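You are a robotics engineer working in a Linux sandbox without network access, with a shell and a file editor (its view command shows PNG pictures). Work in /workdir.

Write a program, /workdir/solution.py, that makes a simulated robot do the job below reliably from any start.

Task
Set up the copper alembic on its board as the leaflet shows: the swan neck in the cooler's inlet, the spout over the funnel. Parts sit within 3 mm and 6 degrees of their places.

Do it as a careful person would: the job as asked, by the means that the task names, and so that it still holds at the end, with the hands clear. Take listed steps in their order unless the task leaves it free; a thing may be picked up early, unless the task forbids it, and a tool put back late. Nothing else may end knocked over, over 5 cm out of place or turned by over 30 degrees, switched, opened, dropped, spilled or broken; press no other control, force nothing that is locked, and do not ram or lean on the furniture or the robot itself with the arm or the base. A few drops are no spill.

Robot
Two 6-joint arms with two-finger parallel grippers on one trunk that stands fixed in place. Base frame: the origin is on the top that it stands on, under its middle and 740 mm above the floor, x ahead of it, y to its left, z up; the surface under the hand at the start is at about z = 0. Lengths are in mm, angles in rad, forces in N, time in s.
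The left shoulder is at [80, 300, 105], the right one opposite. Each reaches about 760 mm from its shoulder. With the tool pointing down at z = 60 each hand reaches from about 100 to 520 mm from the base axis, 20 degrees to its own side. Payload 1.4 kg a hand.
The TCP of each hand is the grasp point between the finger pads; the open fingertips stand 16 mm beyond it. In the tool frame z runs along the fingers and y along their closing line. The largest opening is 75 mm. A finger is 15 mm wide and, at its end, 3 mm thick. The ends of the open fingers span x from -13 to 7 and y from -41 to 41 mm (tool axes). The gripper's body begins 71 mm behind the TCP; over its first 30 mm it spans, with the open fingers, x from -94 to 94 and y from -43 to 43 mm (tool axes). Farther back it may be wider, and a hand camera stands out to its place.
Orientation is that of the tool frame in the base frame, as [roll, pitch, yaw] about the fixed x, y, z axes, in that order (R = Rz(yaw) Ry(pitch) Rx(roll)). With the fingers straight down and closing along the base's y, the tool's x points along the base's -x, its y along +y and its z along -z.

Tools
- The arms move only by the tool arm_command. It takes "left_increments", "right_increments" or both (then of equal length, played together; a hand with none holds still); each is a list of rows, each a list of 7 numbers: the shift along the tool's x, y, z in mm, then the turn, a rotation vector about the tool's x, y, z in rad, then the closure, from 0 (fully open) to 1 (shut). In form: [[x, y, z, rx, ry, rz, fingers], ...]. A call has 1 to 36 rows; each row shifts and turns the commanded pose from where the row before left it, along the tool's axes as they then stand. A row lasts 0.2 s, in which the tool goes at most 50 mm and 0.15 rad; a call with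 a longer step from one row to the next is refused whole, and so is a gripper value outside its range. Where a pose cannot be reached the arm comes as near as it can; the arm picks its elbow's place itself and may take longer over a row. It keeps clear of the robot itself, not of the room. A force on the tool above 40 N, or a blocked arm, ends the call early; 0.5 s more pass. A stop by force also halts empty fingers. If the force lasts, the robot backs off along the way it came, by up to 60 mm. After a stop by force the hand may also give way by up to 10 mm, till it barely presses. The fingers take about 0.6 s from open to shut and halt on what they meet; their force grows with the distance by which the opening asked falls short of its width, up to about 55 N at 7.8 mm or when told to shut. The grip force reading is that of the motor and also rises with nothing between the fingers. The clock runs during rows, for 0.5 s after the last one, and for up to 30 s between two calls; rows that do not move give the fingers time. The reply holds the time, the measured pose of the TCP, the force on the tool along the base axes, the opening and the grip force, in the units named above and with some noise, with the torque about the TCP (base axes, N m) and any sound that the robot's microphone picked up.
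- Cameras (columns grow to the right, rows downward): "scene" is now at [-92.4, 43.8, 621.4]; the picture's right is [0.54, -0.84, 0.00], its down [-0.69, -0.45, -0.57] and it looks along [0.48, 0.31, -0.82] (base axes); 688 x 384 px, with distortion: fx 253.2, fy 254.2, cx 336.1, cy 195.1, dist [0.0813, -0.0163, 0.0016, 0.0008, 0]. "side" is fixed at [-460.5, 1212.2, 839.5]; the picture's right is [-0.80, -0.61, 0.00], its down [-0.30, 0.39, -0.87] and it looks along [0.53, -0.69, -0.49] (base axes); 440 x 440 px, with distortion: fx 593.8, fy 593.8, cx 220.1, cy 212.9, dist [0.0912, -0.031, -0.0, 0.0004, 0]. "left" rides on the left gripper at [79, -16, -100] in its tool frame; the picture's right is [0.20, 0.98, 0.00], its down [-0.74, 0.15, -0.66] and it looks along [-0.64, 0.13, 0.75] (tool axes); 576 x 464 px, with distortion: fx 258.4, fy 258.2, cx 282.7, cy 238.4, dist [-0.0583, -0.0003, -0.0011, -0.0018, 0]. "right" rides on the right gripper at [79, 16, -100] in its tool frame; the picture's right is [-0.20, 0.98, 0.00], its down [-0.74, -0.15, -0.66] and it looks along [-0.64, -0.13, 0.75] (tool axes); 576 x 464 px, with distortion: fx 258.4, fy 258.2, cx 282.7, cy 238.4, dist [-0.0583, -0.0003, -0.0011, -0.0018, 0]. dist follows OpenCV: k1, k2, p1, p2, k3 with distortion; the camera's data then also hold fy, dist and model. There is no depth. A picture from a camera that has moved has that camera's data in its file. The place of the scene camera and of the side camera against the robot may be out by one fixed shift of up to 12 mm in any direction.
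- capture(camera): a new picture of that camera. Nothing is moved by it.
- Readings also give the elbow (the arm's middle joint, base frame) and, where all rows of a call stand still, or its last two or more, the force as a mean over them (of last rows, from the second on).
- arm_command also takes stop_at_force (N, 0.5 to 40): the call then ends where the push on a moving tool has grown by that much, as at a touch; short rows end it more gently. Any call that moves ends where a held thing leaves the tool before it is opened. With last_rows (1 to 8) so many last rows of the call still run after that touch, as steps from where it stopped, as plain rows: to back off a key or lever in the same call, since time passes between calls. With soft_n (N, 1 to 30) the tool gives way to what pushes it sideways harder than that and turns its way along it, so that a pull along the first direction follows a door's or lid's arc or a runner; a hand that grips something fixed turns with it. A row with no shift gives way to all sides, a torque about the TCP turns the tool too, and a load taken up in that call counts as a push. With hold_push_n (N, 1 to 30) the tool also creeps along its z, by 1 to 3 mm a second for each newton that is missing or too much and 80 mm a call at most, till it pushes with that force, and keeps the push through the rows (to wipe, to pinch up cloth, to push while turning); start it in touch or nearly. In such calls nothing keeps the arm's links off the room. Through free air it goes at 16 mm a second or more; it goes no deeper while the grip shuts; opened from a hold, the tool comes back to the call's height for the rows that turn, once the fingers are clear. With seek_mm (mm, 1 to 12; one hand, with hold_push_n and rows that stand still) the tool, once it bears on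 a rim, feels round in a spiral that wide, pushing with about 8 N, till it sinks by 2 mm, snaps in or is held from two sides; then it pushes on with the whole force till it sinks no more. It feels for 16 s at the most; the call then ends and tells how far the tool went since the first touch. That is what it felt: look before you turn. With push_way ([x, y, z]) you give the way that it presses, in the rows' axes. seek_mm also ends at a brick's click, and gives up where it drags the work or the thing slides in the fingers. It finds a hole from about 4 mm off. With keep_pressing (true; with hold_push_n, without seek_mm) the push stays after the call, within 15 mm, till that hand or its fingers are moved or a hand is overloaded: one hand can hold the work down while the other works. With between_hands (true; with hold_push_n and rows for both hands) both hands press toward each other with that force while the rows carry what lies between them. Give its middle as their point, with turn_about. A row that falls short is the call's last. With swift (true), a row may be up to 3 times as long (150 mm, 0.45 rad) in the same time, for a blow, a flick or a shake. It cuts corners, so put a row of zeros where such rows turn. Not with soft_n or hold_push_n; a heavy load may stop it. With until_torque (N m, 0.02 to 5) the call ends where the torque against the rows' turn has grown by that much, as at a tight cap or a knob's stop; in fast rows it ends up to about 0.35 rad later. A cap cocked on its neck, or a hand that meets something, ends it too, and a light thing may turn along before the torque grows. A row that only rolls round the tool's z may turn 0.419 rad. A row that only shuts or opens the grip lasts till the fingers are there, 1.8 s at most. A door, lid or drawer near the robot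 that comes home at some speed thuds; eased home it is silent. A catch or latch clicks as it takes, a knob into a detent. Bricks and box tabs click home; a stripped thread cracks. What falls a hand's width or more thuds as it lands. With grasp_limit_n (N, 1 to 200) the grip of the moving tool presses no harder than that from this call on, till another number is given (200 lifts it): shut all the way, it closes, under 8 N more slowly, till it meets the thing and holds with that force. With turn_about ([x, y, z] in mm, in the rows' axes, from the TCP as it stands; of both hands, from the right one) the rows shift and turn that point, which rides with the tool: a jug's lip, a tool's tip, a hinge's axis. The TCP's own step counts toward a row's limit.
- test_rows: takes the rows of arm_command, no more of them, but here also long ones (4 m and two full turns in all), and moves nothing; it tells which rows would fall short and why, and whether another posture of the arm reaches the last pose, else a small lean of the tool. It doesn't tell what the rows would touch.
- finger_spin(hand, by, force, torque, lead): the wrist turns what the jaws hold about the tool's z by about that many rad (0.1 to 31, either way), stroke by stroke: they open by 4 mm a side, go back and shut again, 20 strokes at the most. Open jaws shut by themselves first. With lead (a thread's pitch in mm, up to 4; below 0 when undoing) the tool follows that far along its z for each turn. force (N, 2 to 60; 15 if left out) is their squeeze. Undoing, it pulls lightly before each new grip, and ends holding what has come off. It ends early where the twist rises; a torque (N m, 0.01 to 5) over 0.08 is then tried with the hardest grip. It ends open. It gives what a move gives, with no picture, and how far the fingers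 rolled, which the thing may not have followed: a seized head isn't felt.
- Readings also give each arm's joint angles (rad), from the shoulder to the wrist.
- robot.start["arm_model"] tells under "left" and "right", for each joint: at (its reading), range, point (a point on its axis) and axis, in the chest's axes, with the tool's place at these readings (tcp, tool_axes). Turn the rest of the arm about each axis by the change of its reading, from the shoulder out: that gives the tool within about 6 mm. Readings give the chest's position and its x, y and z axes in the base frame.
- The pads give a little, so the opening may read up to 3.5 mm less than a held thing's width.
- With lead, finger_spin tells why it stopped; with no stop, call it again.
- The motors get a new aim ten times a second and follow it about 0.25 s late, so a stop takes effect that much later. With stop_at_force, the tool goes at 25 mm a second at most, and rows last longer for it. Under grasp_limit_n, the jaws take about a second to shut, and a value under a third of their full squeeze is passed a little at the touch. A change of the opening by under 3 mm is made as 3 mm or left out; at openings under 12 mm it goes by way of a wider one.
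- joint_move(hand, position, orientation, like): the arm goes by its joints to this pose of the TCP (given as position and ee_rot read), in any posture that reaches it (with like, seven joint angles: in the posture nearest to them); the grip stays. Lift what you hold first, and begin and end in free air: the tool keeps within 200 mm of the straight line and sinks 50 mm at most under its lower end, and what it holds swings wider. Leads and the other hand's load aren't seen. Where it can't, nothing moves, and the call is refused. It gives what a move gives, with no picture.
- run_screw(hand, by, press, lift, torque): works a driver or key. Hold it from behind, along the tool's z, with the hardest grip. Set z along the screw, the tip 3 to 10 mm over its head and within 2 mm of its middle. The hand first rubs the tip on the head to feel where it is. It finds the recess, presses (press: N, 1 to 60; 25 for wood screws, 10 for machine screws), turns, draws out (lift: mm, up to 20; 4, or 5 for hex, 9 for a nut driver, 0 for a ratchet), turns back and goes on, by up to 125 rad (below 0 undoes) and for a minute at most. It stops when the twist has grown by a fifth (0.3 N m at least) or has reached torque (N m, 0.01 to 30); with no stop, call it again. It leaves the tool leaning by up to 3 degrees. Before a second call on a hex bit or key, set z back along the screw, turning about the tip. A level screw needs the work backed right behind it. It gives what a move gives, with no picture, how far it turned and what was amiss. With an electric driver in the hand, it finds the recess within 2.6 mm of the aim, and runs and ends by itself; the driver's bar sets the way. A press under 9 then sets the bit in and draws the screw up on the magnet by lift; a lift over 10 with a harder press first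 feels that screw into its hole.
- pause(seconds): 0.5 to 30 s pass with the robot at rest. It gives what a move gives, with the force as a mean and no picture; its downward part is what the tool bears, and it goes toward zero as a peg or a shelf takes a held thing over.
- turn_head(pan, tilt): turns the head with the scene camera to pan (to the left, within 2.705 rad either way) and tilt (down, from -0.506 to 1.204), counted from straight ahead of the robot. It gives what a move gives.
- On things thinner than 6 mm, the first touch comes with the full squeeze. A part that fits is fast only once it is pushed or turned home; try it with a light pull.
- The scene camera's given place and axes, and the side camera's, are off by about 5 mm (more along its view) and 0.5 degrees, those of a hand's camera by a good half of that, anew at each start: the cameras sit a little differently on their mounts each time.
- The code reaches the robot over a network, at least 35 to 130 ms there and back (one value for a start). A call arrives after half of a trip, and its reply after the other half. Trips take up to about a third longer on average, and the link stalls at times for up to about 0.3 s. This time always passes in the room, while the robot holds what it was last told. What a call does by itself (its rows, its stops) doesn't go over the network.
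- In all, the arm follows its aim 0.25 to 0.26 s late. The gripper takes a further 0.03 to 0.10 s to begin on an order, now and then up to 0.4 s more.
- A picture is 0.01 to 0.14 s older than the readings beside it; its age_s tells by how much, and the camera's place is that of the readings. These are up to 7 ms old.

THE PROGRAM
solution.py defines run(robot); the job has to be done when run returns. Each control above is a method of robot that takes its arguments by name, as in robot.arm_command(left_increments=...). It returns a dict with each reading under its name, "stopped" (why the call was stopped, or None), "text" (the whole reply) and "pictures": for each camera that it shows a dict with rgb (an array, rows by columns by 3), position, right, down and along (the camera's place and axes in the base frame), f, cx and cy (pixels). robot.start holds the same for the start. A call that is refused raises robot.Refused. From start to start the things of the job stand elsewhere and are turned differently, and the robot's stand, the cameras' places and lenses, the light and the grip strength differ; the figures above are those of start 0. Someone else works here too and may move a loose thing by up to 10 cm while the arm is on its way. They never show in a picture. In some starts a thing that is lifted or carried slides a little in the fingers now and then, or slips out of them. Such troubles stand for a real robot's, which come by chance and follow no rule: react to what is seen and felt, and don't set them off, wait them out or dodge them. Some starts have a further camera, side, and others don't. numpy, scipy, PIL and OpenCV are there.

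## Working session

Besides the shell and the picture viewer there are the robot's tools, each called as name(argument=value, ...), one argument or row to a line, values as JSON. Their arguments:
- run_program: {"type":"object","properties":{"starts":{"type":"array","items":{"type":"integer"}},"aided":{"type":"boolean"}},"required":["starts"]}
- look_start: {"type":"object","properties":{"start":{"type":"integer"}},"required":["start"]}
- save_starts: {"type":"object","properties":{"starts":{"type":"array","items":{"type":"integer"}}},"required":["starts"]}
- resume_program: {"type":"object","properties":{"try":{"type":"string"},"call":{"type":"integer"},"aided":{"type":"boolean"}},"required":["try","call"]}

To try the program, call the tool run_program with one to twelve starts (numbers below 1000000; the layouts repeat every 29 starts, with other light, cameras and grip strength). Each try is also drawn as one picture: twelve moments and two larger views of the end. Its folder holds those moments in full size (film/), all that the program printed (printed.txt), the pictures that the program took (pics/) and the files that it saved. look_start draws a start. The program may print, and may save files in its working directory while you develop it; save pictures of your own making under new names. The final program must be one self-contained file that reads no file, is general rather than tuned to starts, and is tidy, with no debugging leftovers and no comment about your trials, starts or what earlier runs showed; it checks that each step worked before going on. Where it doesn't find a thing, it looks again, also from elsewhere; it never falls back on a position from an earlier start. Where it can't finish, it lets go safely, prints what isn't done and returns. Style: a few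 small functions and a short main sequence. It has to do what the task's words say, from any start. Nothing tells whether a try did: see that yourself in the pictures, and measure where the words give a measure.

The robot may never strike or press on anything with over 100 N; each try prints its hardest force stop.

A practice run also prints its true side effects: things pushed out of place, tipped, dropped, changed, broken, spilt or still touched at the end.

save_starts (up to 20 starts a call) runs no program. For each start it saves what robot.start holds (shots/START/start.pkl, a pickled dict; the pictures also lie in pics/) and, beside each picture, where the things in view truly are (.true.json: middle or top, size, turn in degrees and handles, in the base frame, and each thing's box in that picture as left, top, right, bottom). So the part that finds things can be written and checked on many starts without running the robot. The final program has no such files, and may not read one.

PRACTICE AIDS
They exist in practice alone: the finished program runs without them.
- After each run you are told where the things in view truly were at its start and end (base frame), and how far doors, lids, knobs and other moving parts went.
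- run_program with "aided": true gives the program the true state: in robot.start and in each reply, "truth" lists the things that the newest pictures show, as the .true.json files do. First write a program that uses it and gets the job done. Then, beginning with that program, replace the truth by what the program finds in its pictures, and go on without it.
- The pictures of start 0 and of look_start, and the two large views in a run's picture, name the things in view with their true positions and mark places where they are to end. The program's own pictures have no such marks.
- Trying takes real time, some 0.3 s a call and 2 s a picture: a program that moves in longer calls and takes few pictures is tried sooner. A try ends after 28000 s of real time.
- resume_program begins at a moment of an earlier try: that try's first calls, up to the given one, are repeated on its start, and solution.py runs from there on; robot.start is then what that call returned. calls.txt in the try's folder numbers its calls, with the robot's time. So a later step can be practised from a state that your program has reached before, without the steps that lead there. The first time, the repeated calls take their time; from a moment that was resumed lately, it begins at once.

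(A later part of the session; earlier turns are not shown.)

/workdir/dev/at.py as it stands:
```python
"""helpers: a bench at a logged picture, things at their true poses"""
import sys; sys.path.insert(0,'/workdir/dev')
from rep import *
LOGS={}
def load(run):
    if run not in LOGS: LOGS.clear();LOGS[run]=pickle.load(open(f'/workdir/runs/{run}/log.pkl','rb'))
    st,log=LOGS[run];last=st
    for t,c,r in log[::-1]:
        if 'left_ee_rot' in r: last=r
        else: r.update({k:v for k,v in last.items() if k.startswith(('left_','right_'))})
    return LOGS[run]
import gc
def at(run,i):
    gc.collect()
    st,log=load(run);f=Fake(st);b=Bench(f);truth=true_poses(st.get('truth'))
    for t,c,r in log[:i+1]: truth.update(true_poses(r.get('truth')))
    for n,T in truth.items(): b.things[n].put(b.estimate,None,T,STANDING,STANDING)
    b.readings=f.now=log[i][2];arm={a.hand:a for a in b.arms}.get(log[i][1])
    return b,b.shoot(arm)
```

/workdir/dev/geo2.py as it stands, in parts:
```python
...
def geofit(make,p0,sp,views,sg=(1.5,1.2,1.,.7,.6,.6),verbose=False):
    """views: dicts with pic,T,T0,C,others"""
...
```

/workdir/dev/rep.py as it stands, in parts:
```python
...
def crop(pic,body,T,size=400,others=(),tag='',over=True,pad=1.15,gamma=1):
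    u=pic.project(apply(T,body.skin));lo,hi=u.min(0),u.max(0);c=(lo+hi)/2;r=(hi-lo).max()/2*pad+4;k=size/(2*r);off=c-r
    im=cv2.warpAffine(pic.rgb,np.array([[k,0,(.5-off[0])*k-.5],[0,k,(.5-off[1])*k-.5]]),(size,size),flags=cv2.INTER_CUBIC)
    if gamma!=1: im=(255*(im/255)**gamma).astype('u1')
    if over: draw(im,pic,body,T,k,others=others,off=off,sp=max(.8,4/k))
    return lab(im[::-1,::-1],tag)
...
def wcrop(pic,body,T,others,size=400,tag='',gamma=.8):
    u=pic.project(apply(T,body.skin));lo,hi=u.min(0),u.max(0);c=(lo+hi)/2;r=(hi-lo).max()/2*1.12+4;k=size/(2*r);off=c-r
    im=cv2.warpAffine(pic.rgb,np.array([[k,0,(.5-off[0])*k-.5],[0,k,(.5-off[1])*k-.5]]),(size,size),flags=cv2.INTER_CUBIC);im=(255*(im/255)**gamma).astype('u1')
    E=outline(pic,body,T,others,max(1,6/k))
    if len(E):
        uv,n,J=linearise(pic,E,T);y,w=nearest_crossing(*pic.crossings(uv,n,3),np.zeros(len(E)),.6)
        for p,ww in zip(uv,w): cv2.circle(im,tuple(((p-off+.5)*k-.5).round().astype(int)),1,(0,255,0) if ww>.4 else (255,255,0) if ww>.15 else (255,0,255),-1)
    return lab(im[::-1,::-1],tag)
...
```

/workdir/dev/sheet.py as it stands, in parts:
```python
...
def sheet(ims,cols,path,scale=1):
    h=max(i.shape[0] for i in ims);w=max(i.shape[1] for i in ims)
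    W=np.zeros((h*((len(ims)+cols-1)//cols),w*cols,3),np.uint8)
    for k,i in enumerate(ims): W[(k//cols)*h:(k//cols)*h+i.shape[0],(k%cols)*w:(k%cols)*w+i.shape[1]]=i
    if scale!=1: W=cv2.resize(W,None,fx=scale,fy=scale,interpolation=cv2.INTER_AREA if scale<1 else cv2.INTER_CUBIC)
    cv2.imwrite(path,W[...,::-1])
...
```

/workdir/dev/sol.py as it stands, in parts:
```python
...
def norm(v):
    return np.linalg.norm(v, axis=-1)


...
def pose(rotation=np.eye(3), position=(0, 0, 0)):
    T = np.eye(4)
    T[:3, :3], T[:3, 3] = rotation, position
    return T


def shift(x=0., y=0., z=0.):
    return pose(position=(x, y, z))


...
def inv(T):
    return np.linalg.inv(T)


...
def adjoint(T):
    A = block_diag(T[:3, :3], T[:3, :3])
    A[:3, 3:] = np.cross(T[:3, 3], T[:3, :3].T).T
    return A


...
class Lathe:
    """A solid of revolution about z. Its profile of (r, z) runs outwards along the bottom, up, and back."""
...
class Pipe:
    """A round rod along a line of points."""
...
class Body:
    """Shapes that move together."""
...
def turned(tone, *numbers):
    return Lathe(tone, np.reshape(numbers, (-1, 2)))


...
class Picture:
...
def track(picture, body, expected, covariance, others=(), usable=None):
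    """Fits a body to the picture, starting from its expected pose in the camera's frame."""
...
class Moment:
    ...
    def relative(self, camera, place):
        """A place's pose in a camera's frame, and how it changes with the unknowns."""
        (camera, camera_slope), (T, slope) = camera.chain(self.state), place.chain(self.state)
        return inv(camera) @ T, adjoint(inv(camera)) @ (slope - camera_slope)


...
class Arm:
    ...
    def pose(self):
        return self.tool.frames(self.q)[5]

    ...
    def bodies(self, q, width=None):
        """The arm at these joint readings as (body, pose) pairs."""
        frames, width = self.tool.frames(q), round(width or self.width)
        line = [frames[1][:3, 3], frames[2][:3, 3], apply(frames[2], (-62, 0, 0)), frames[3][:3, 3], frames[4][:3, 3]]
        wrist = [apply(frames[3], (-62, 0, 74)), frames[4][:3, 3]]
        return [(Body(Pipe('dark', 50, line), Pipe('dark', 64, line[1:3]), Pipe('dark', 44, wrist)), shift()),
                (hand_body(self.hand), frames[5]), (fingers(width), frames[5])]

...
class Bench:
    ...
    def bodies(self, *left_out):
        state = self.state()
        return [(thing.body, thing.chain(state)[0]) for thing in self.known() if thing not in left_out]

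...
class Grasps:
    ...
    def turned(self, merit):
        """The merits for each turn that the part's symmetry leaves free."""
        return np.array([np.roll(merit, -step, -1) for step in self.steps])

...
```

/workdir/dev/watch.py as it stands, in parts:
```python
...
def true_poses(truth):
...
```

View /tmp/a.png

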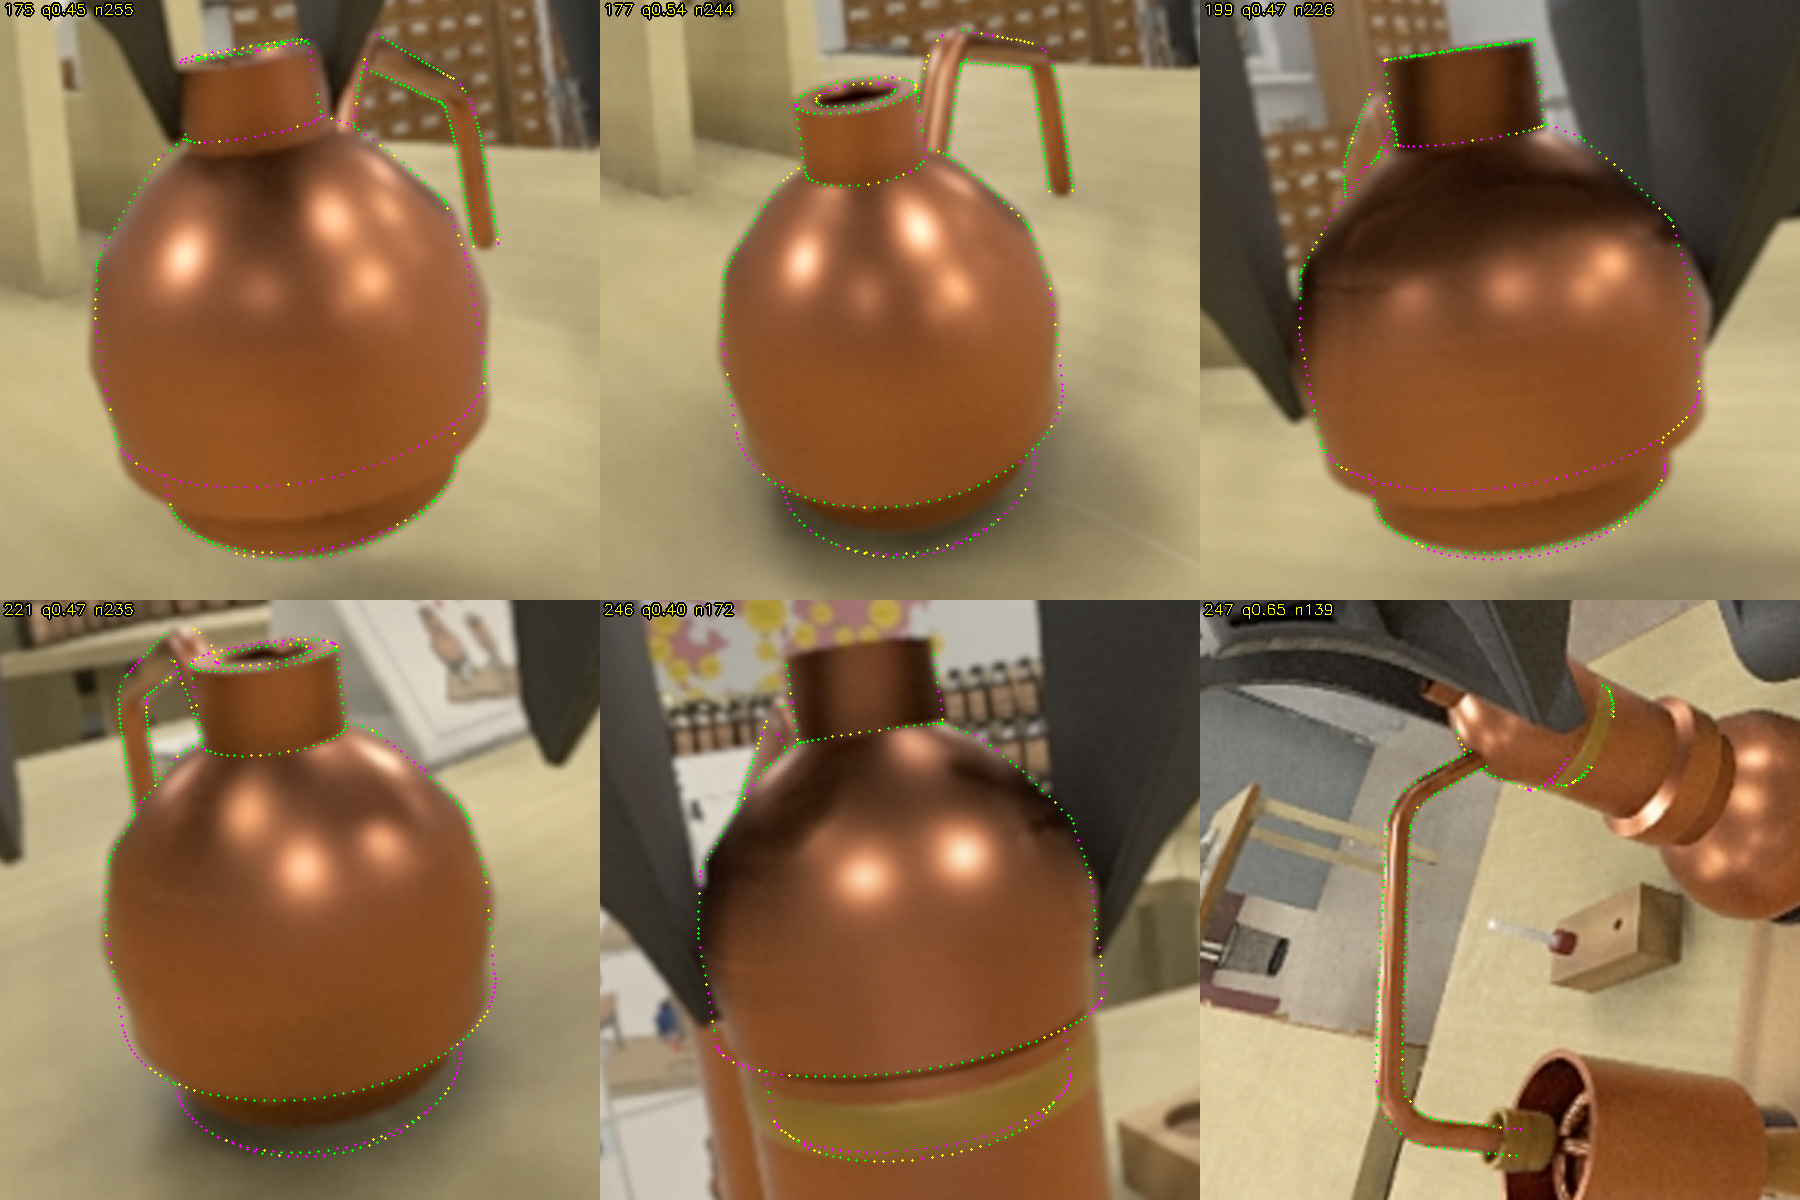

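```bash
cd /workdir; cat dev/geo2.py dev/fitunder.py; python - <<'E'
import pickle
tr=pickle.load(open('/workdir/truth.pkl','rb'))
print(tr['swan neck helmet'][0]); print(tr['herb column'][0])
E
```

```text
from rep import *
from scipy.spatial import cKDTree
def geofit(make,p0,sp,views,sg=(1.5,1.2,1.,.7,.6,.6),verbose=False):
    """views: dicts with pic,T,T0,C,others"""
    p0=np.array(p0,float);p=p0.copy();sp=np.array(sp,float);free=np.where(sp>0)[0]
    for it,s in enumerate(sg):
        sh=make(p);pert=[make(p+.2*np.eye(len(p))[j]) for j in free]
        Hs=np.diag(1/sp[free]**2);gs=Hs@(p0-p)[free];st=[];rms=[]
        for v in views:
            pic,T=v['pic'],v['T'];E=outline(pic,sh,T,v.get('others',()),2.5)
            if len(E)<15: continue
            uv,n,J=linearise(pic,E,T);A=np.einsum('ni,nij->nj',n,J)
            y,w=nearest_crossing(*pic.crossings(uv,n,max(3,int(3*s))),np.zeros(len(E)),s);w=w*E[:,WEIGHT]
            v['q']=w.sum()/E[:,WEIGHT].sum()
            G=np.zeros((len(E),len(free)));eye=inv(T)[:3,3]
            key=lambda e:np.c_[e[:,:3],e[:,10]*100,e[:,12]*100]
            def disp(body):
                F=body.edges(eye,.7);d,i=cKDTree(key(F)).query(key(E))
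                t=F[i,3:6];P=F[i,:3]+t*((E[:,:3]-F[i,:3])*t).sum(1)[:,None]
                return ((pic.project(apply(T,P))-uv)*n).sum(1),d<2
            d0,ok0=disp(sh)
            for k,s2 in enumerate(pert):
                d,ok=disp(s2);G[:,k]=np.where(ok&ok0,np.clip((d-d0)/.2,-8,8),0)
            W=w/.6**2;Ci=inv(v['C']);x0=to_twist(T@inv(v['T0']))
            Haa=A.T@(A*W[:,None])+Ci;Hag=A.T@(G*W[:,None]);ga=A.T@(W*y)-Ci@x0
            K=np.linalg.solve(Haa,Hag);Hs=Hs+G.T@(G*W[:,None])-Hag.T@K;gs=gs+G.T@(W*y)-K.T@ga
            st.append((v,np.linalg.solve(Haa,ga),K));rms.append(np.sqrt((w*y*y).sum()/w.sum()));v['E']=E;v['y']=y;v['w']=w
        dp=np.linalg.solve(Hs,gs);p[free]+=dp
        for v,d,K in st: v['T']=to_pose(d-K@dp)@v['T']
        if verbose or it==len(sg)-1: print(len(st),'rms %.2f q %.2f'%(np.mean(rms),np.mean([v['q'] for v,_,_ in st])),p.round(2).tolist())
    sd=0*p;sd[free]=np.sqrt(np.diag(inv(Hs)))
    return p,sd
def prepare(V,n,body,loose=(1.5,1.5,1,.006,.006,.001),least=.4):
    out=[]
    for v in V:
        if v['tag']!=n: continue
        pic=Picture(v['data']);S=adjoint(v['T'])*np.array(loose);C=v['C']+S@S.T;m=track(pic,body,v['T'],C,v['others'])
        if m.quality>least: out.append(dict(v,pic=pic,T=m.T,T0=v['T'],C=C))
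    return out
from geo2 import *
def L(*n): return Lathe('',np.reshape(n,(-1,2)))
M={
'pot':(lambda p:Body(L(0,0,p[0]-p[1],0,p[0],p[1],p[0],p[2],p[3],p[2],p[4],14,p[5],24,p[6],36,p[7],48,p[8],58,p[9],66,27.5,p[10],27.5,92.4,25.2,92.4,25.2,50,0,50)),[31,2,7,38,43.3,47.7,50,48,42.6,37,71.2],[2,1,2,3,2,2,1,2,2,2,2]),
'sieve':(lambda p:Body(L(0,0,p[0]-p[1],0,p[0],p[1],p[0],p[2],p[3],p[2],p[3],p[4],2.9,p[4],2.9,p[5],6.8,p[5],6.8,40.5,5.4,42,0,42)),[24,2,15,27.9,18,29],[1,1,2,.3,2,2]),
'pillar':(lambda p:Body(L(0,0,p[0]-p[1],0,p[0],p[1],p[0],p[2],15.9,p[2],15.9,p[3],10.9,32.7,12.8,58,10.8,83,15.9,92,15.9,103.7,7.8,103.7,7.8,114,6.4,116,0,116)),[11.5,1.5,14,21.3],[1,1,2,1]),
'funnel':(lambda p:Body(L(0,0,p[0]-p[1],0,p[0],p[1],p[0],p[2],p[3],p[2],p[3],p[4],18.9,p[5],18.9,44.5,17.1,44.5,17.1,38,2,24,0,24)),[4,1.5,18,9.2,21,37],[1,1,2,1,2,2]),
'thermometer':(lambda p:Body(L(0,0,p[0]-1,0,p[0],1,p[0],p[1],p[2]-p[3],p[1],p[2],p[1]+p[3],p[2],p[4],p[5],p[4],p[5],p[6],3.7,p[6],3.7,97,2,100,0,100)),[3,20,6,1.5,32,9,46],[1,3,1,1,2,.3,1]),
'helmet':(lambda p:Body(L(0,0,p[0]-p[1],0,p[0],p[1],p[0],p[2],p[3],p[2],p[3],28.7,26.9,36,21.7,44,15.8,50,10.5,53.3,10.5,65,6.7,65,6.7,30,0,30),Pipe('',p[4],[(20,0,p[5]),(41,0,p[6]),(49,0,p[7]),(58,0,p[8]),(131,0,p[9]),(139,0,p[10]),(p[11]-1.5,0,25.4),(p[11],0,20),(p[11],0,p[12])])),[22,2,14.5,28.5,3.85,33.7,53.3,58.4,58.9,37,33,145,-11],[1,1,1,.3,.3,1,1,1,1,1,1,.2,2]),
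'tripod':(lambda p:Body(L(p[0],76,p[0],p[1],47,p[1],47,80,p[0],80,p[0],76),*[Pipe('',p[2],[(x,y,p[3]),(x,y,72)]) for x,y in LEGS]),[32.6,72.2,3.3,2],[1,1,.5,1]),
'column':(lambda p:Body(L(0,20,29,20,29,0,p[0],0,p[0],p[1],p[2],p[3],p[2],62,23,62,23,24,0,24)),[32.5,16,26,22],[.3,2,.5,2]),
}
if __name__=='__main__':
    R=pickle.load(open('runs/012_start19/rec.pkl','rb'))+pickle.load(open('runs/012_start5/rec.pkl','rb'));V=pickle.load(open('/tmp/V.pkl','rb'));ims=[]
    for n in sys.argv[1:] or M:
        make,p,sp=M[n];body=make(np.array(p,float))
        us=prepare(R,n,body,(2,2,2,.02,.02,.03 if n in('cooler','tripod','helmet') else .001),.25)
        vs=prepare(V,n,body,(1.5,1.5,1,.01 if n=='helmet' else .006,.006,.03 if n in('cooler','tripod','helmet') else .001));print(n,len(us),end=' ')
        p,sd=geofit(make,p,sp,us+vs);print('    ',sd)
        ims+=[crop(v['pic'],make(p),v['T'],400,v['others'],f"{n} {v['q']:.2f}",pad=1.1) for v in us[:3 if sys.argv[1:] else 1]]
    sheet(ims,4 if not sys.argv[1:] else 3,'/tmp/a.png')
{'name': 'swan neck helmet', 'centre': [470.0, -76.0, 52.0], 'size': [178.0, 58.0, 79.0], 'yaw': -63.0, 'tilt': 0, 'foot_top_z': [13.0, 92.0]}
{'name': 'herb column', 'centre': [494.0, 528.0, 31.0], 'size': [65.0, 65.0, 62.0], 'yaw': -95.0, 'tilt': 0, 'foot_top_z': [0.0, 62.0], 'box': [425, 235, 507, 312]}
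```

```bash
cd /workdir; cat > dev/helm.py <<'E'
"""collects close views of a part from logged runs -> /tmp/views_NAME.pkl"""
import sys; sys.path.insert(0,'/workdir/dev')
from at import *
n=sys.argv[1];out=[]
for run in sys.argv[2:]:
    st,log=load(run);idx=[i for i,(t,c,r) in enumerate(log) if t.endswith(n) and t.startswith(('take','put')) and c!='scene']
    for i in idx[::max(1,len(idx)//12)]:
        b,shot=at(run,i);t=b.things[n]
        if not t.place: continue
        exp=shot.moment.relative(shot.camera,t)[0]
        sw=adjoint(exp)*np.array([12,12,12,.06,.06,.1]);m=track(shot.picture,t.body,exp,sw@sw.T,shot.robot)
        sw=adjoint(m.T)*np.array([3,3,3,.05,.05,.08]);m=track(shot.picture,t.body,m.T,sw@sw.T,shot.robot)
        hid=shot.robot+[(body,m.T@inv(b.pose(t))@T) for body,T in b.bodies(t)]
        if m.quality>.36 and m.count>80: out.append(dict(tag=n,run=run,i=i,data=log[i][2]['pictures'][log[i][1]],T=m.T,others=hid,q=m.quality))
    print(run,len(idx),len(out),flush=True)
pickle.dump(out,open(f'/tmp/views_{n}.pkl','wb'))
E
export OMP_NUM_THREADS=1 OPENBLAS_NUM_THREADS=1; ulimit -v 1900000; timeout 550 python dev/helm.py helmet 023_start95 023_start104 023_start110 023_start89 023_start91 021_start82 019_start61 019_start63 2>&1 | tail; ls -la /tmp/views_helmet.pkl
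```

```text
023_start95 71 14
023_start104 16 28
023_start110 21 49
023_start89 16 65
023_start91 28 79
021_start82 23 102
019_start61 14 116
019_start63 12 128
-rw-r--r-- 1 agent agent 103834301 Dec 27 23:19 /tmp/views_helmet.pkl
```

```bash
cd /workdir; cat > /tmp/hf.py <<'E'
import sys; sys.path.insert(0,'/workdir/dev')
from geo2 import *
def L(*n): return Lathe('',np.reshape(n,(-1,2)))
V=pickle.load(open('/tmp/views_helmet.pkl','rb'))
for v in V:
    v['pic']=Picture(v.pop('data'));S=adjoint(v['T'])*np.array([5,5,5,.05,.05,.05]);v['C']=S@S.T;v['T0']=v['T']
def make(p): return Body(L(0,p[0],p[1],p[0],p[2],p[3],p[2],14.5,p[4],14.5,p[5],22,p[6],30.3,p[7],38.6,p[8],45.6,p[9],51.6,p[10],p[11],p[10],66,p[12],66,p[12],10,0,10),
  Pipe('',3.8,[(20,0,p[13]),(41,0,p[14]),(49,0,p[15]),(58,0,p[16]),(131,0,p[17]),(139,0,p[18]),(143.9,0,27),(145.3,0,21.6),(145.3,0,p[19])]))
p0=[1,18,22,5,27,27.8,28.1,26.5,21.1,15.3,10.4,54.3,6.8,35.5,54.6,59.9,60.2,38.8,34.7,-11]
sp=[2,3,1,2,1,1,1,1,1,1,.5,1,.5,1,1,1,1,1,1,2]
p,sd=geofit(make,p0,sp,V,sg=(2,1.5,1.2,1,.7,.6),verbose=True);print(sd.round(2))
V.sort(key=lambda v:v['q'])
sheet([wcrop(v['pic'],make(p),v['T'],v['others'],450,'%s %d %.2f'%(v['run'][4:],v['i'],v['q'])) for v in V[2::len(V)//12][:12]],4,'/tmp/a.png',1)
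E
export OMP_NUM_THREADS=1 OPENBLAS_NUM_THREADS=1; ulimit -v 2900000; timeout 570 python /tmp/hf.py 2>&1 | tail
```

```text
128 rms 0.82 q 0.73 [0.7, 16.21, 21.68, 6.06, 26.86, 27.62, 28.24, 26.38, 21.04, 15.02, 10.24, 54.21, 6.59, 35.48, 54.74, 59.69, 59.89, 38.38, 34.02, -11.0]
128 rms 0.62 q 0.73 [0.46, 15.3, 21.47, 6.22, 26.81, 27.54, 28.28, 26.32, 21.03, 14.94, 10.21, 54.2, 6.48, 35.5, 54.75, 59.61, 59.82, 38.25, 33.85, -11.0]
128 rms 0.54 q 0.71 [0.26, 14.65, 21.39, 6.28, 26.76, 27.51, 28.28, 26.29, 21.03, 14.94, 10.2, 54.21, 6.42, 35.52, 54.74, 59.58, 59.81, 38.22, 33.8, -11.0]
128 rms 0.49 q 0.69 [0.09, 14.12, 21.34, 6.29, 26.73, 27.5, 28.28, 26.27, 21.02, 14.94, 10.2, 54.22, 6.38, 35.53, 54.73, 59.58, 59.81, 38.22, 33.8, -11.0]
128 rms 0.41 q 0.62 [0.03, 13.82, 21.32, 6.3, 26.71, 27.48, 28.26, 26.26, 21.01, 14.94, 10.2, 54.22, 6.35, 35.54, 54.71, 59.59, 59.82, 38.24, 33.8, -11.0]
128 rms 0.37 q 0.60 [0.01, 13.62, 21.32, 6.31, 26.71, 27.48, 28.24, 26.25, 21.01, 14.94, 10.2, 54.22, 6.32, 35.54, 54.7, 59.6, 59.83, 38.27, 33.81, -11.0]
[0.05 0.07 0.02 0.02 0.02 0.02 0.01 0.02 0.02 0.03 0.01 0.01 0.02 0.03 0.03 0.03 0.02 0.04 0.06 2.  ]
```

View /tmp/a.png

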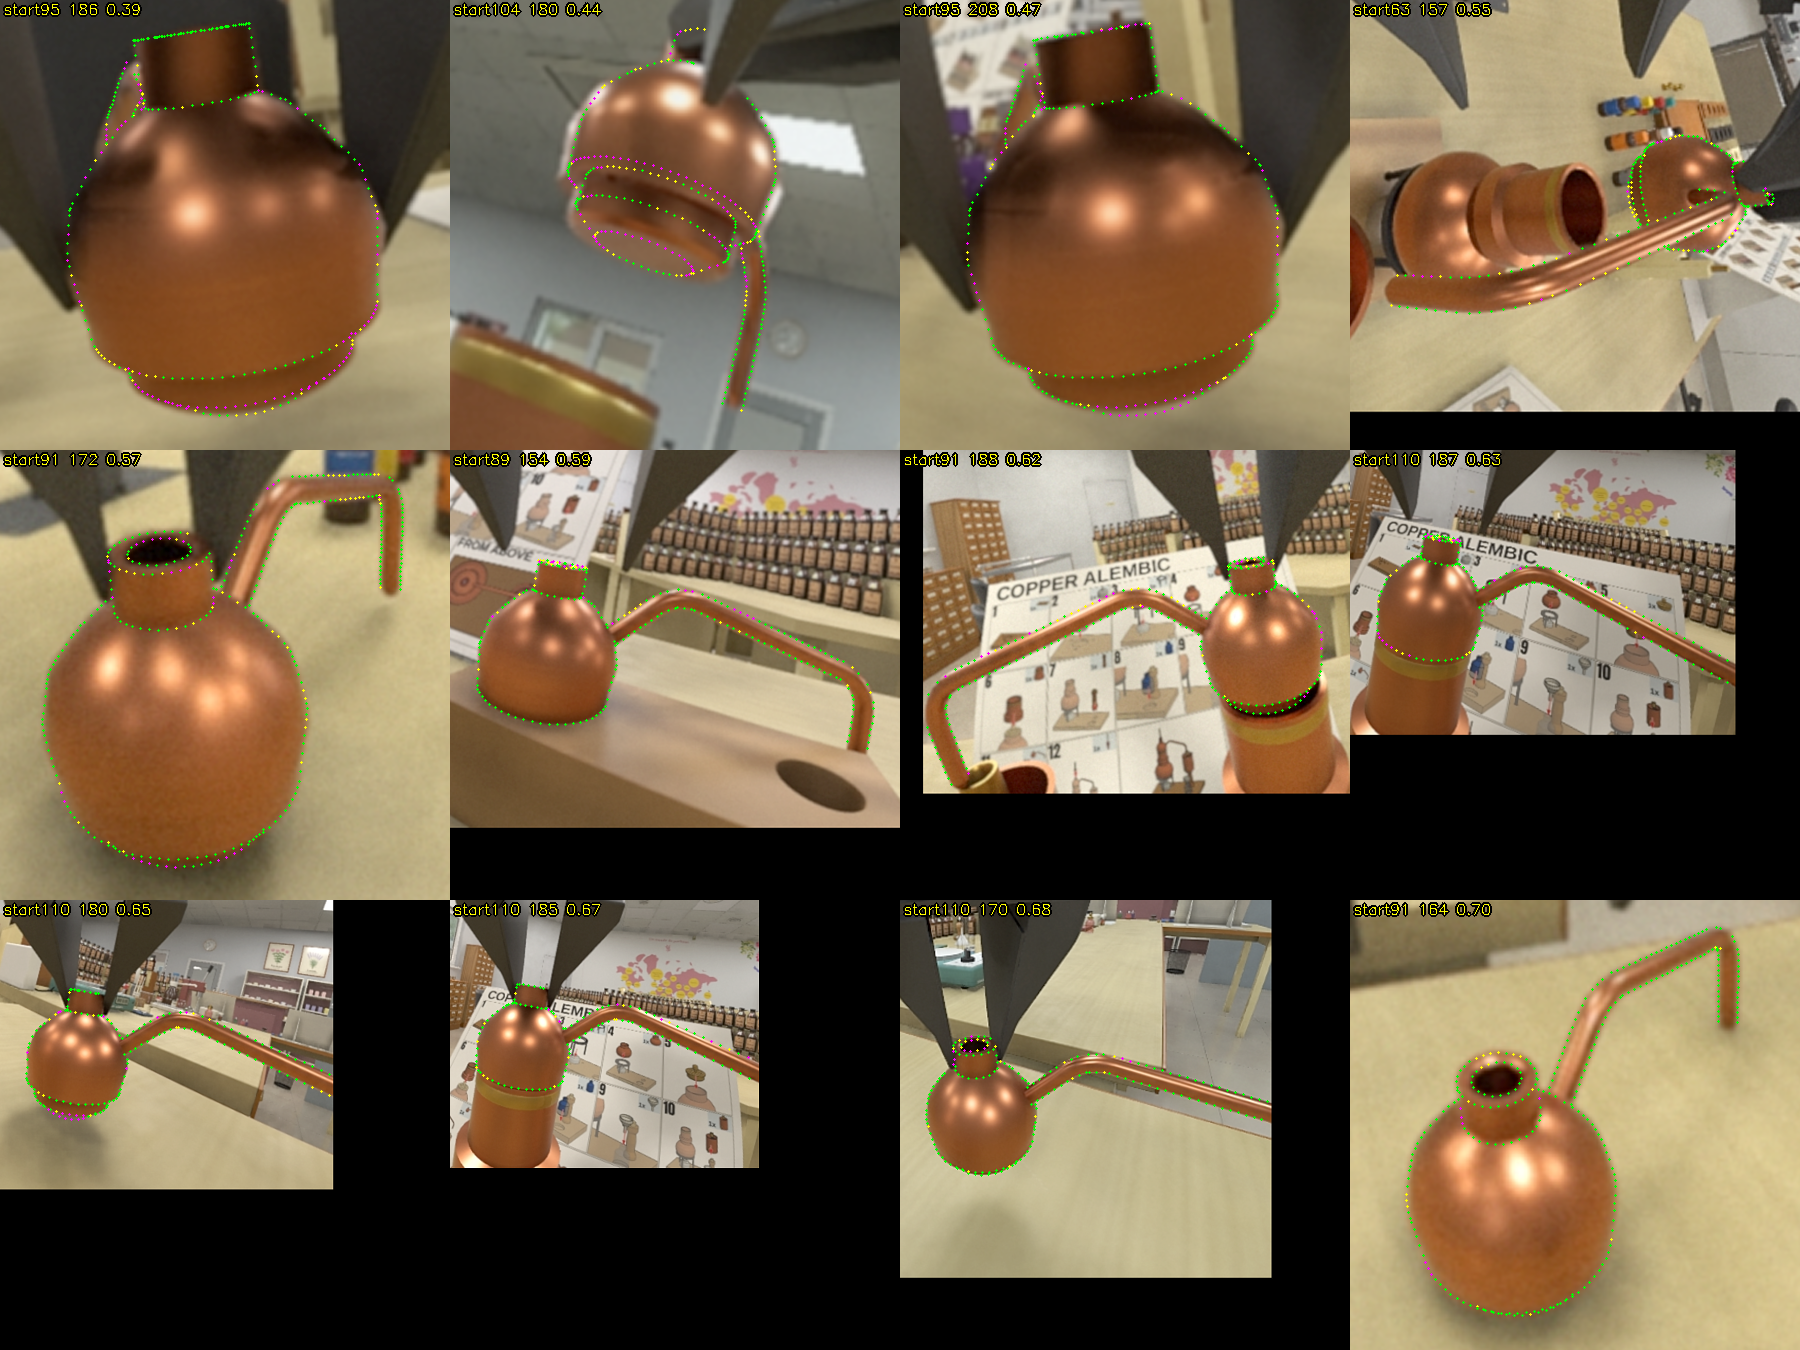

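```bash
cd /workdir; cat > /tmp/hv.py <<'E'
import sys; sys.path.insert(0,'/workdir/dev')
from rep import *
V=pickle.load(open('/tmp/views_helmet.pkl','rb'))
B=Body(turned('c',0,0,29,0,29,66,0,66))
def el(v): e=inv(v['T'])[:3,3];return np.degrees(np.arctan2(e[2]-5,norm(e[:2])))
V.sort(key=el);print([round(el(v)) for v in V[:14]])
sheet([crop(Picture(v['data']),B,v['T'],450,tag='%s %d el%.0f'%(v['run'][4:],v['i'],el(v)),over=False,pad=.95) for v in V[:12]],4,'/tmp/a.png',1)
E
export OMP_NUM_THREADS=1 OPENBLAS_NUM_THREADS=1; ulimit -v 2900000; timeout 570 python /tmp/hv.py 2>&1 | tail
```

```text
[-14, -5, 12, 15, 16, 16, 16, 17, 18, 19, 19, 21, 22, 22]
```

View /tmp/a.png

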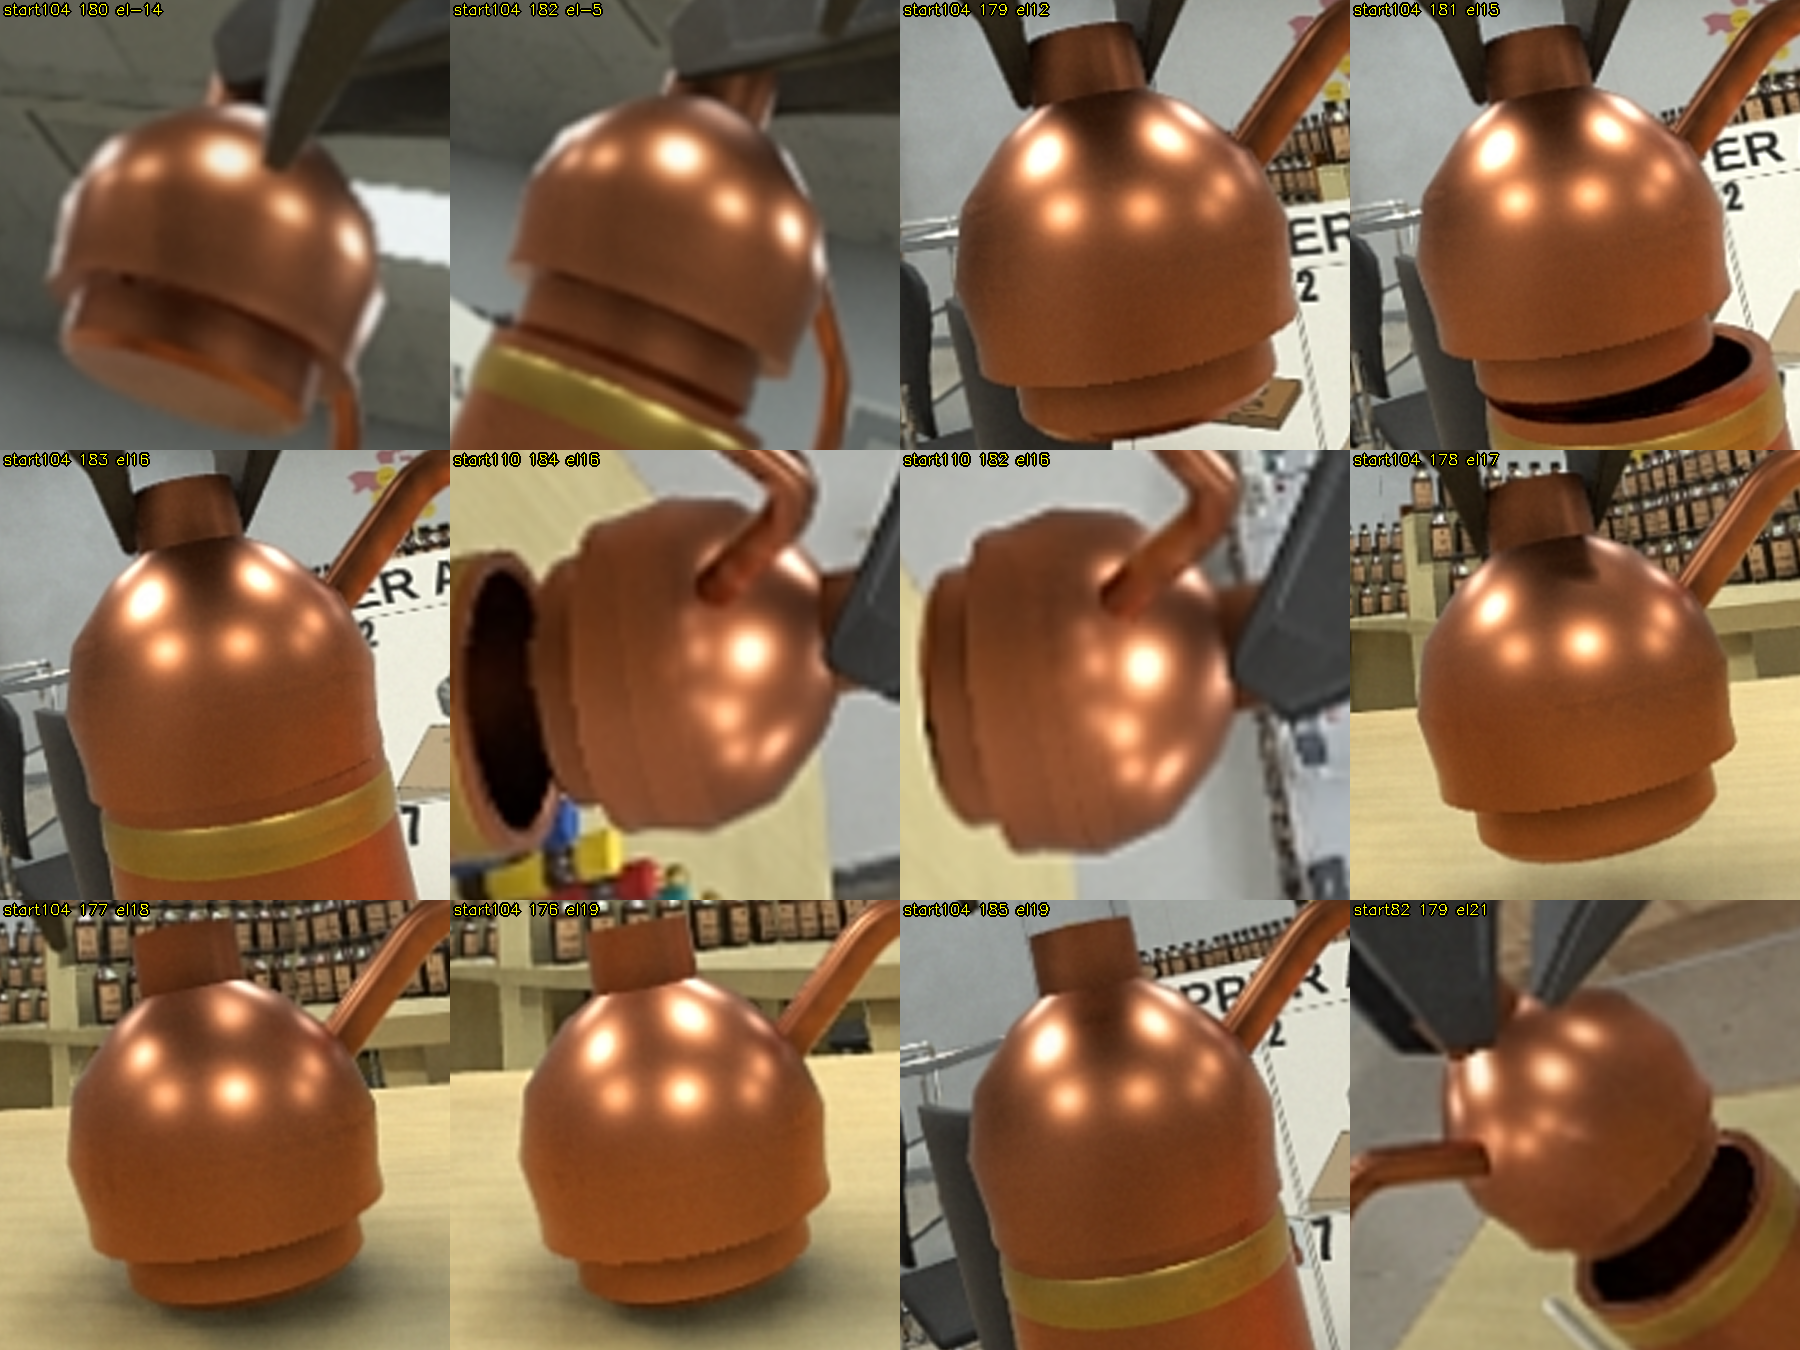

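```bash
cd /workdir; cat > /tmp/hf.py <<'E'
import sys; sys.path.insert(0,'/workdir/dev')
from geo2 import *
def L(*n): return Lathe('',np.reshape(n,(-1,2)))
V=pickle.load(open('/tmp/views_helmet.pkl','rb'))
def el(v): e=inv(v['T'])[:3,3];return np.degrees(np.arctan2(e[2]-5,norm(e[:2])))
V.sort(key=el);V=V[:50]+V[50::3]
def make(p): return Body(L(0,p[0],p[1],p[0],p[2],p[3],p[2],14,p[4],14,p[4],p[5],p[6],p[19],p[7],p[20],p[8],46,p[9],51.6,p[10],p[11],p[10],66,p[12],66,p[12],10,0,10),
  Pipe('',3.8,[(20,0,p[13]),(41,0,p[14]),(49,0,p[15]),(58,0,p[16]),(131,0,p[17]),(139,0,p[18]),(143.9,0,27),(145.3,0,21.6),(145.3,0,-10)]))
p=[0,19.5,22.3,3,27,18,29,26.8,21.1,15.3,10.4,54.3,6.5,35.5,54.6,59.7,60,38.4,34,29,38.6]
sp=[1,1,1,2,1,2,1,1,1,1,.5,1,.5,1,1,1,1,1,1,2,2]
for v in V: v['pic']=Picture(v.pop('data'))
for rnd in range(2):
    body=make(np.array(p,float))
    for v in V:
        S=adjoint(v['T']@shift(z=30))*np.array([4,4,4,.04,.04,.04]);v['C']=S@S.T
        v['T']=v['T0']=track(v['pic'],body,v['T'],v['C'],v['others']).T
    p,sd=geofit(make,p,sp,V,sg=(1.5,1,.7,.6),verbose=False)
sheet([wcrop(v['pic'],Body(make(p).shapes[0]),v['T'],v['others']+[(make(p),v['T'])][:0],450,'%s %d %.2f'%(v['run'][4:],v['i'],v['q'])) for v in V[:3]+V[4:12:3]+sorted(V,key=lambda v:v['q'])[:12:2]],4,'/tmp/a.png',1)
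E
export OMP_NUM_THREADS=1 OPENBLAS_NUM_THREADS=1; ulimit -v 2900000; timeout 570 python /tmp/hf.py 2>&1 | tail
```

```text
76 rms 0.36 q 0.58 [0.59, 19.03, 22.26, 2.95, 26.81, 17.71, 28.78, 26.17, 20.62, 14.87, 10.35, 54.05, 6.34, 35.12, 54.35, 59.33, 59.81, 38.25, 33.85, 28.05, 39.33]
76 rms 0.36 q 0.59 [0.76, 18.7, 22.24, 2.96, 26.79, 17.7, 28.77, 26.13, 20.6, 14.84, 10.35, 54.03, 6.31, 35.08, 54.32, 59.3, 59.82, 38.35, 33.83, 28.01, 39.38]
```

View /tmp/a.png

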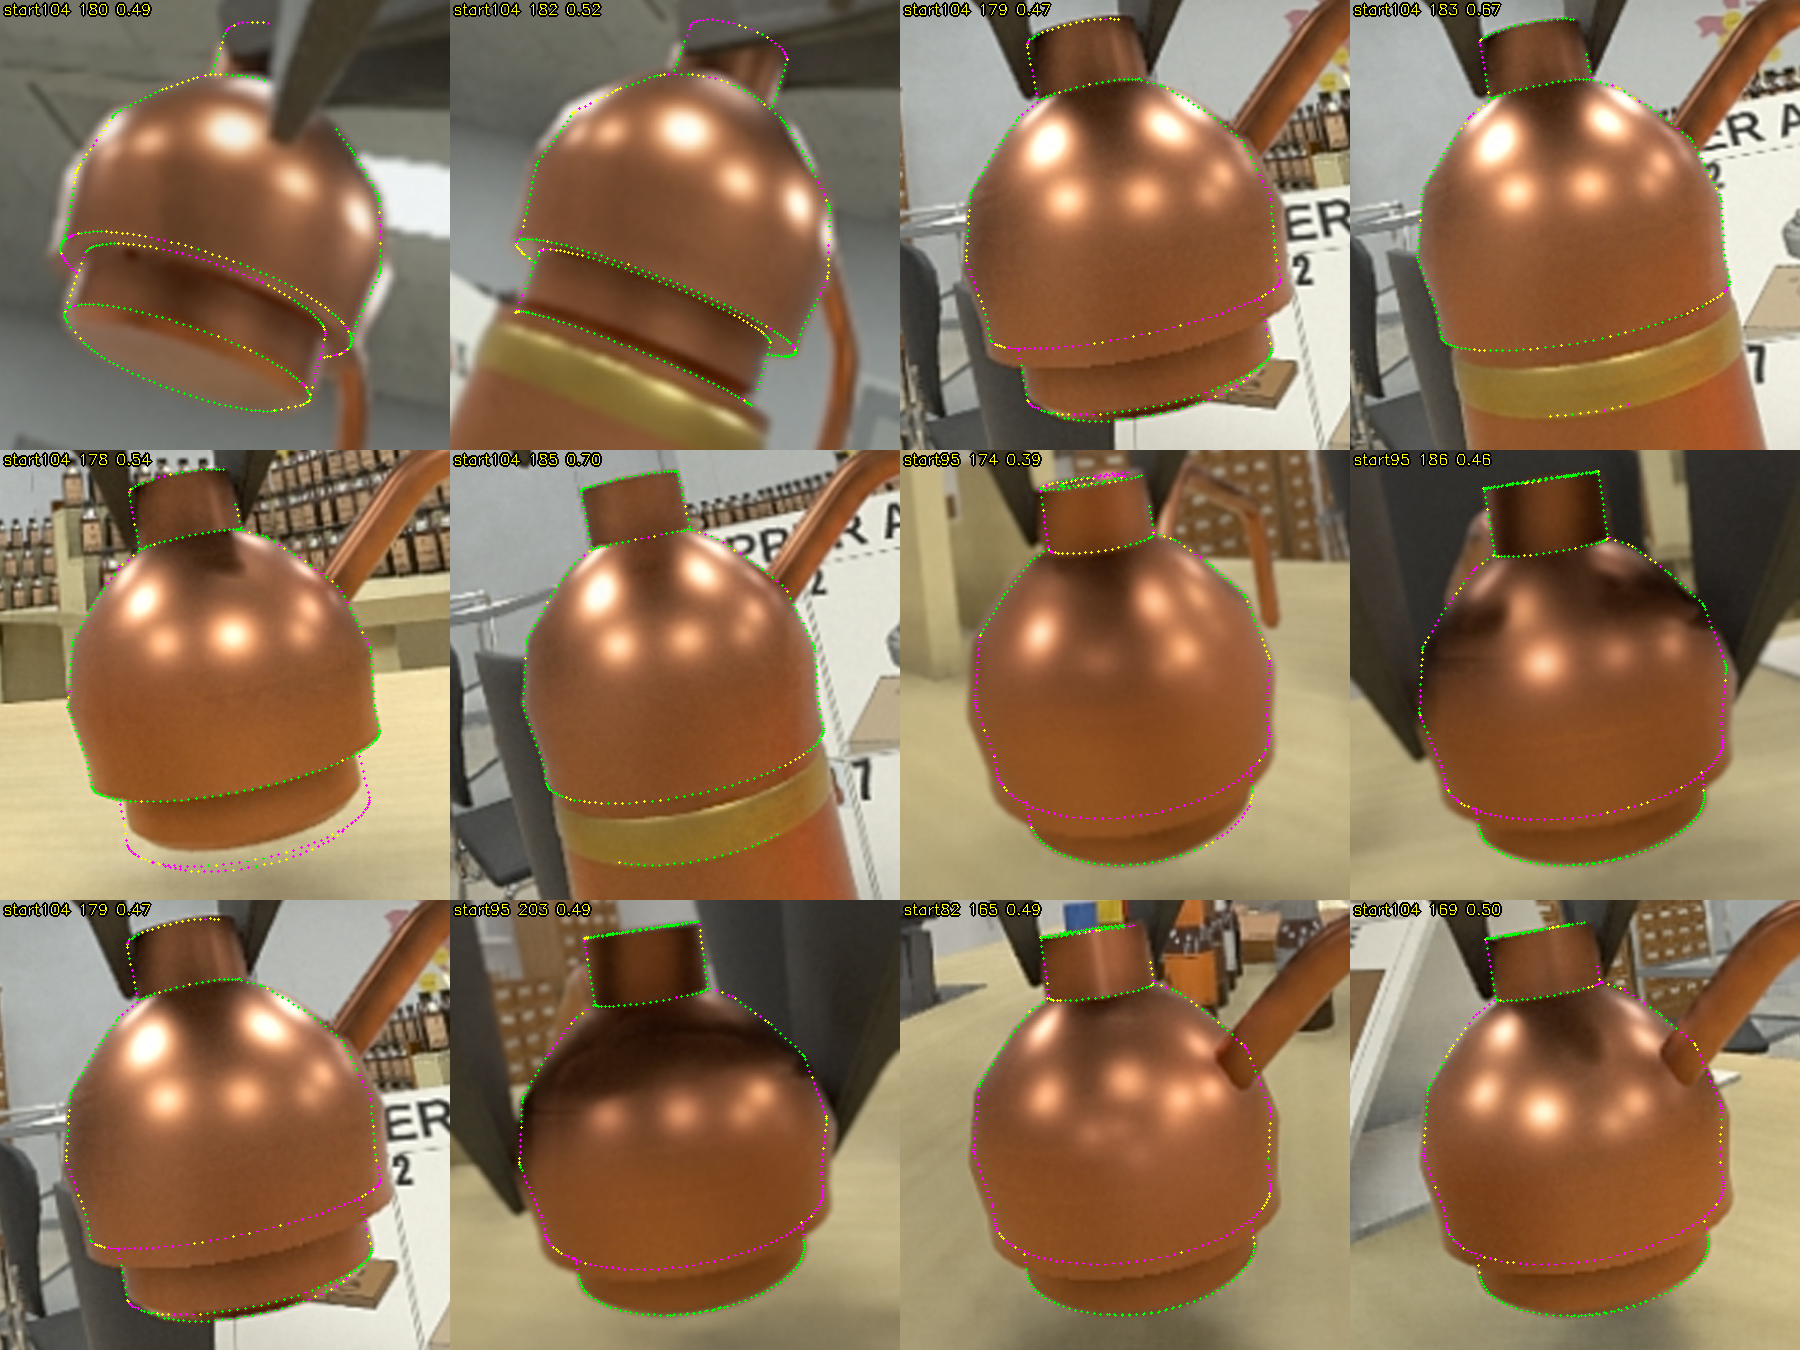

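```bash
cd /workdir; sed -i 's/^p=\[0,19.5,22.3,3,27,18,29,26.8,21.1,15.3,10.4,54.3,6.5,35.5,54.6,59.7,60,38.4,34,29,38.6\]/p=[3.5,19,21.4,6,26.8,17.7,28.8,26.2,20.7,14.9,10.3,54,6.3,35.1,54.3,59.3,59.8,38.3,33.8,28,39.3]/' /tmp/hf.py
export OMP_NUM_THREADS=1 OPENBLAS_NUM_THREADS=1; ulimit -v 2900000; timeout 570 python /tmp/hf.py 2>&1 | tail; cat > /tmp/t.py <<'E'
import sys; sys.path.insert(0,'/workdir/dev')
from at import *
for run,ii in (('023_start95',(177,178,191,212,222,236)),):
    st,log=load(run)
    for i in ii:
        for t in log[i][2]['truth']:
            if 'swan' in t['name']: print(i,t['centre'],t['tilt'],t['foot_top_z'],true_poses([t])['helmet'][2,3].round(1))
E
timeout 100 python /tmp/t.py
```

```text
76 rms 0.33 q 0.66 [3.86, 18.75, 21.3, 5.72, 26.81, 17.75, 28.8, 26.0, 20.62, 14.85, 10.31, 54.09, 6.37, 35.08, 54.24, 59.32, 59.85, 38.39, 33.9, 27.88, 39.56]
76 rms 0.33 q 0.66 [3.83, 18.61, 21.27, 5.7, 26.8, 17.73, 28.79, 25.99, 20.61, 14.87, 10.31, 54.09, 6.46, 35.1, 54.25, 59.3, 59.84, 38.39, 33.91, 27.86, 39.58]
177 [427.0, -44.0, 31.0] 6 [-18.0, 79.0] -1.6
178 [427.0, -44.0, 31.0] 6 [-18.0, 79.0] -1.6
191 [498.0, 41.0, 31.0] 6 [-18.0, 79.0] -1.6
212 [236.0, 38.0, 31.0] 6 [-18.0, 79.0] -1.6
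222 [404.0, 38.0, 31.0] 6 [-18.0, 79.0] -1.6
236 [262.0, 74.0, 31.0] 6 [-18.0, 79.0] -1.6
```

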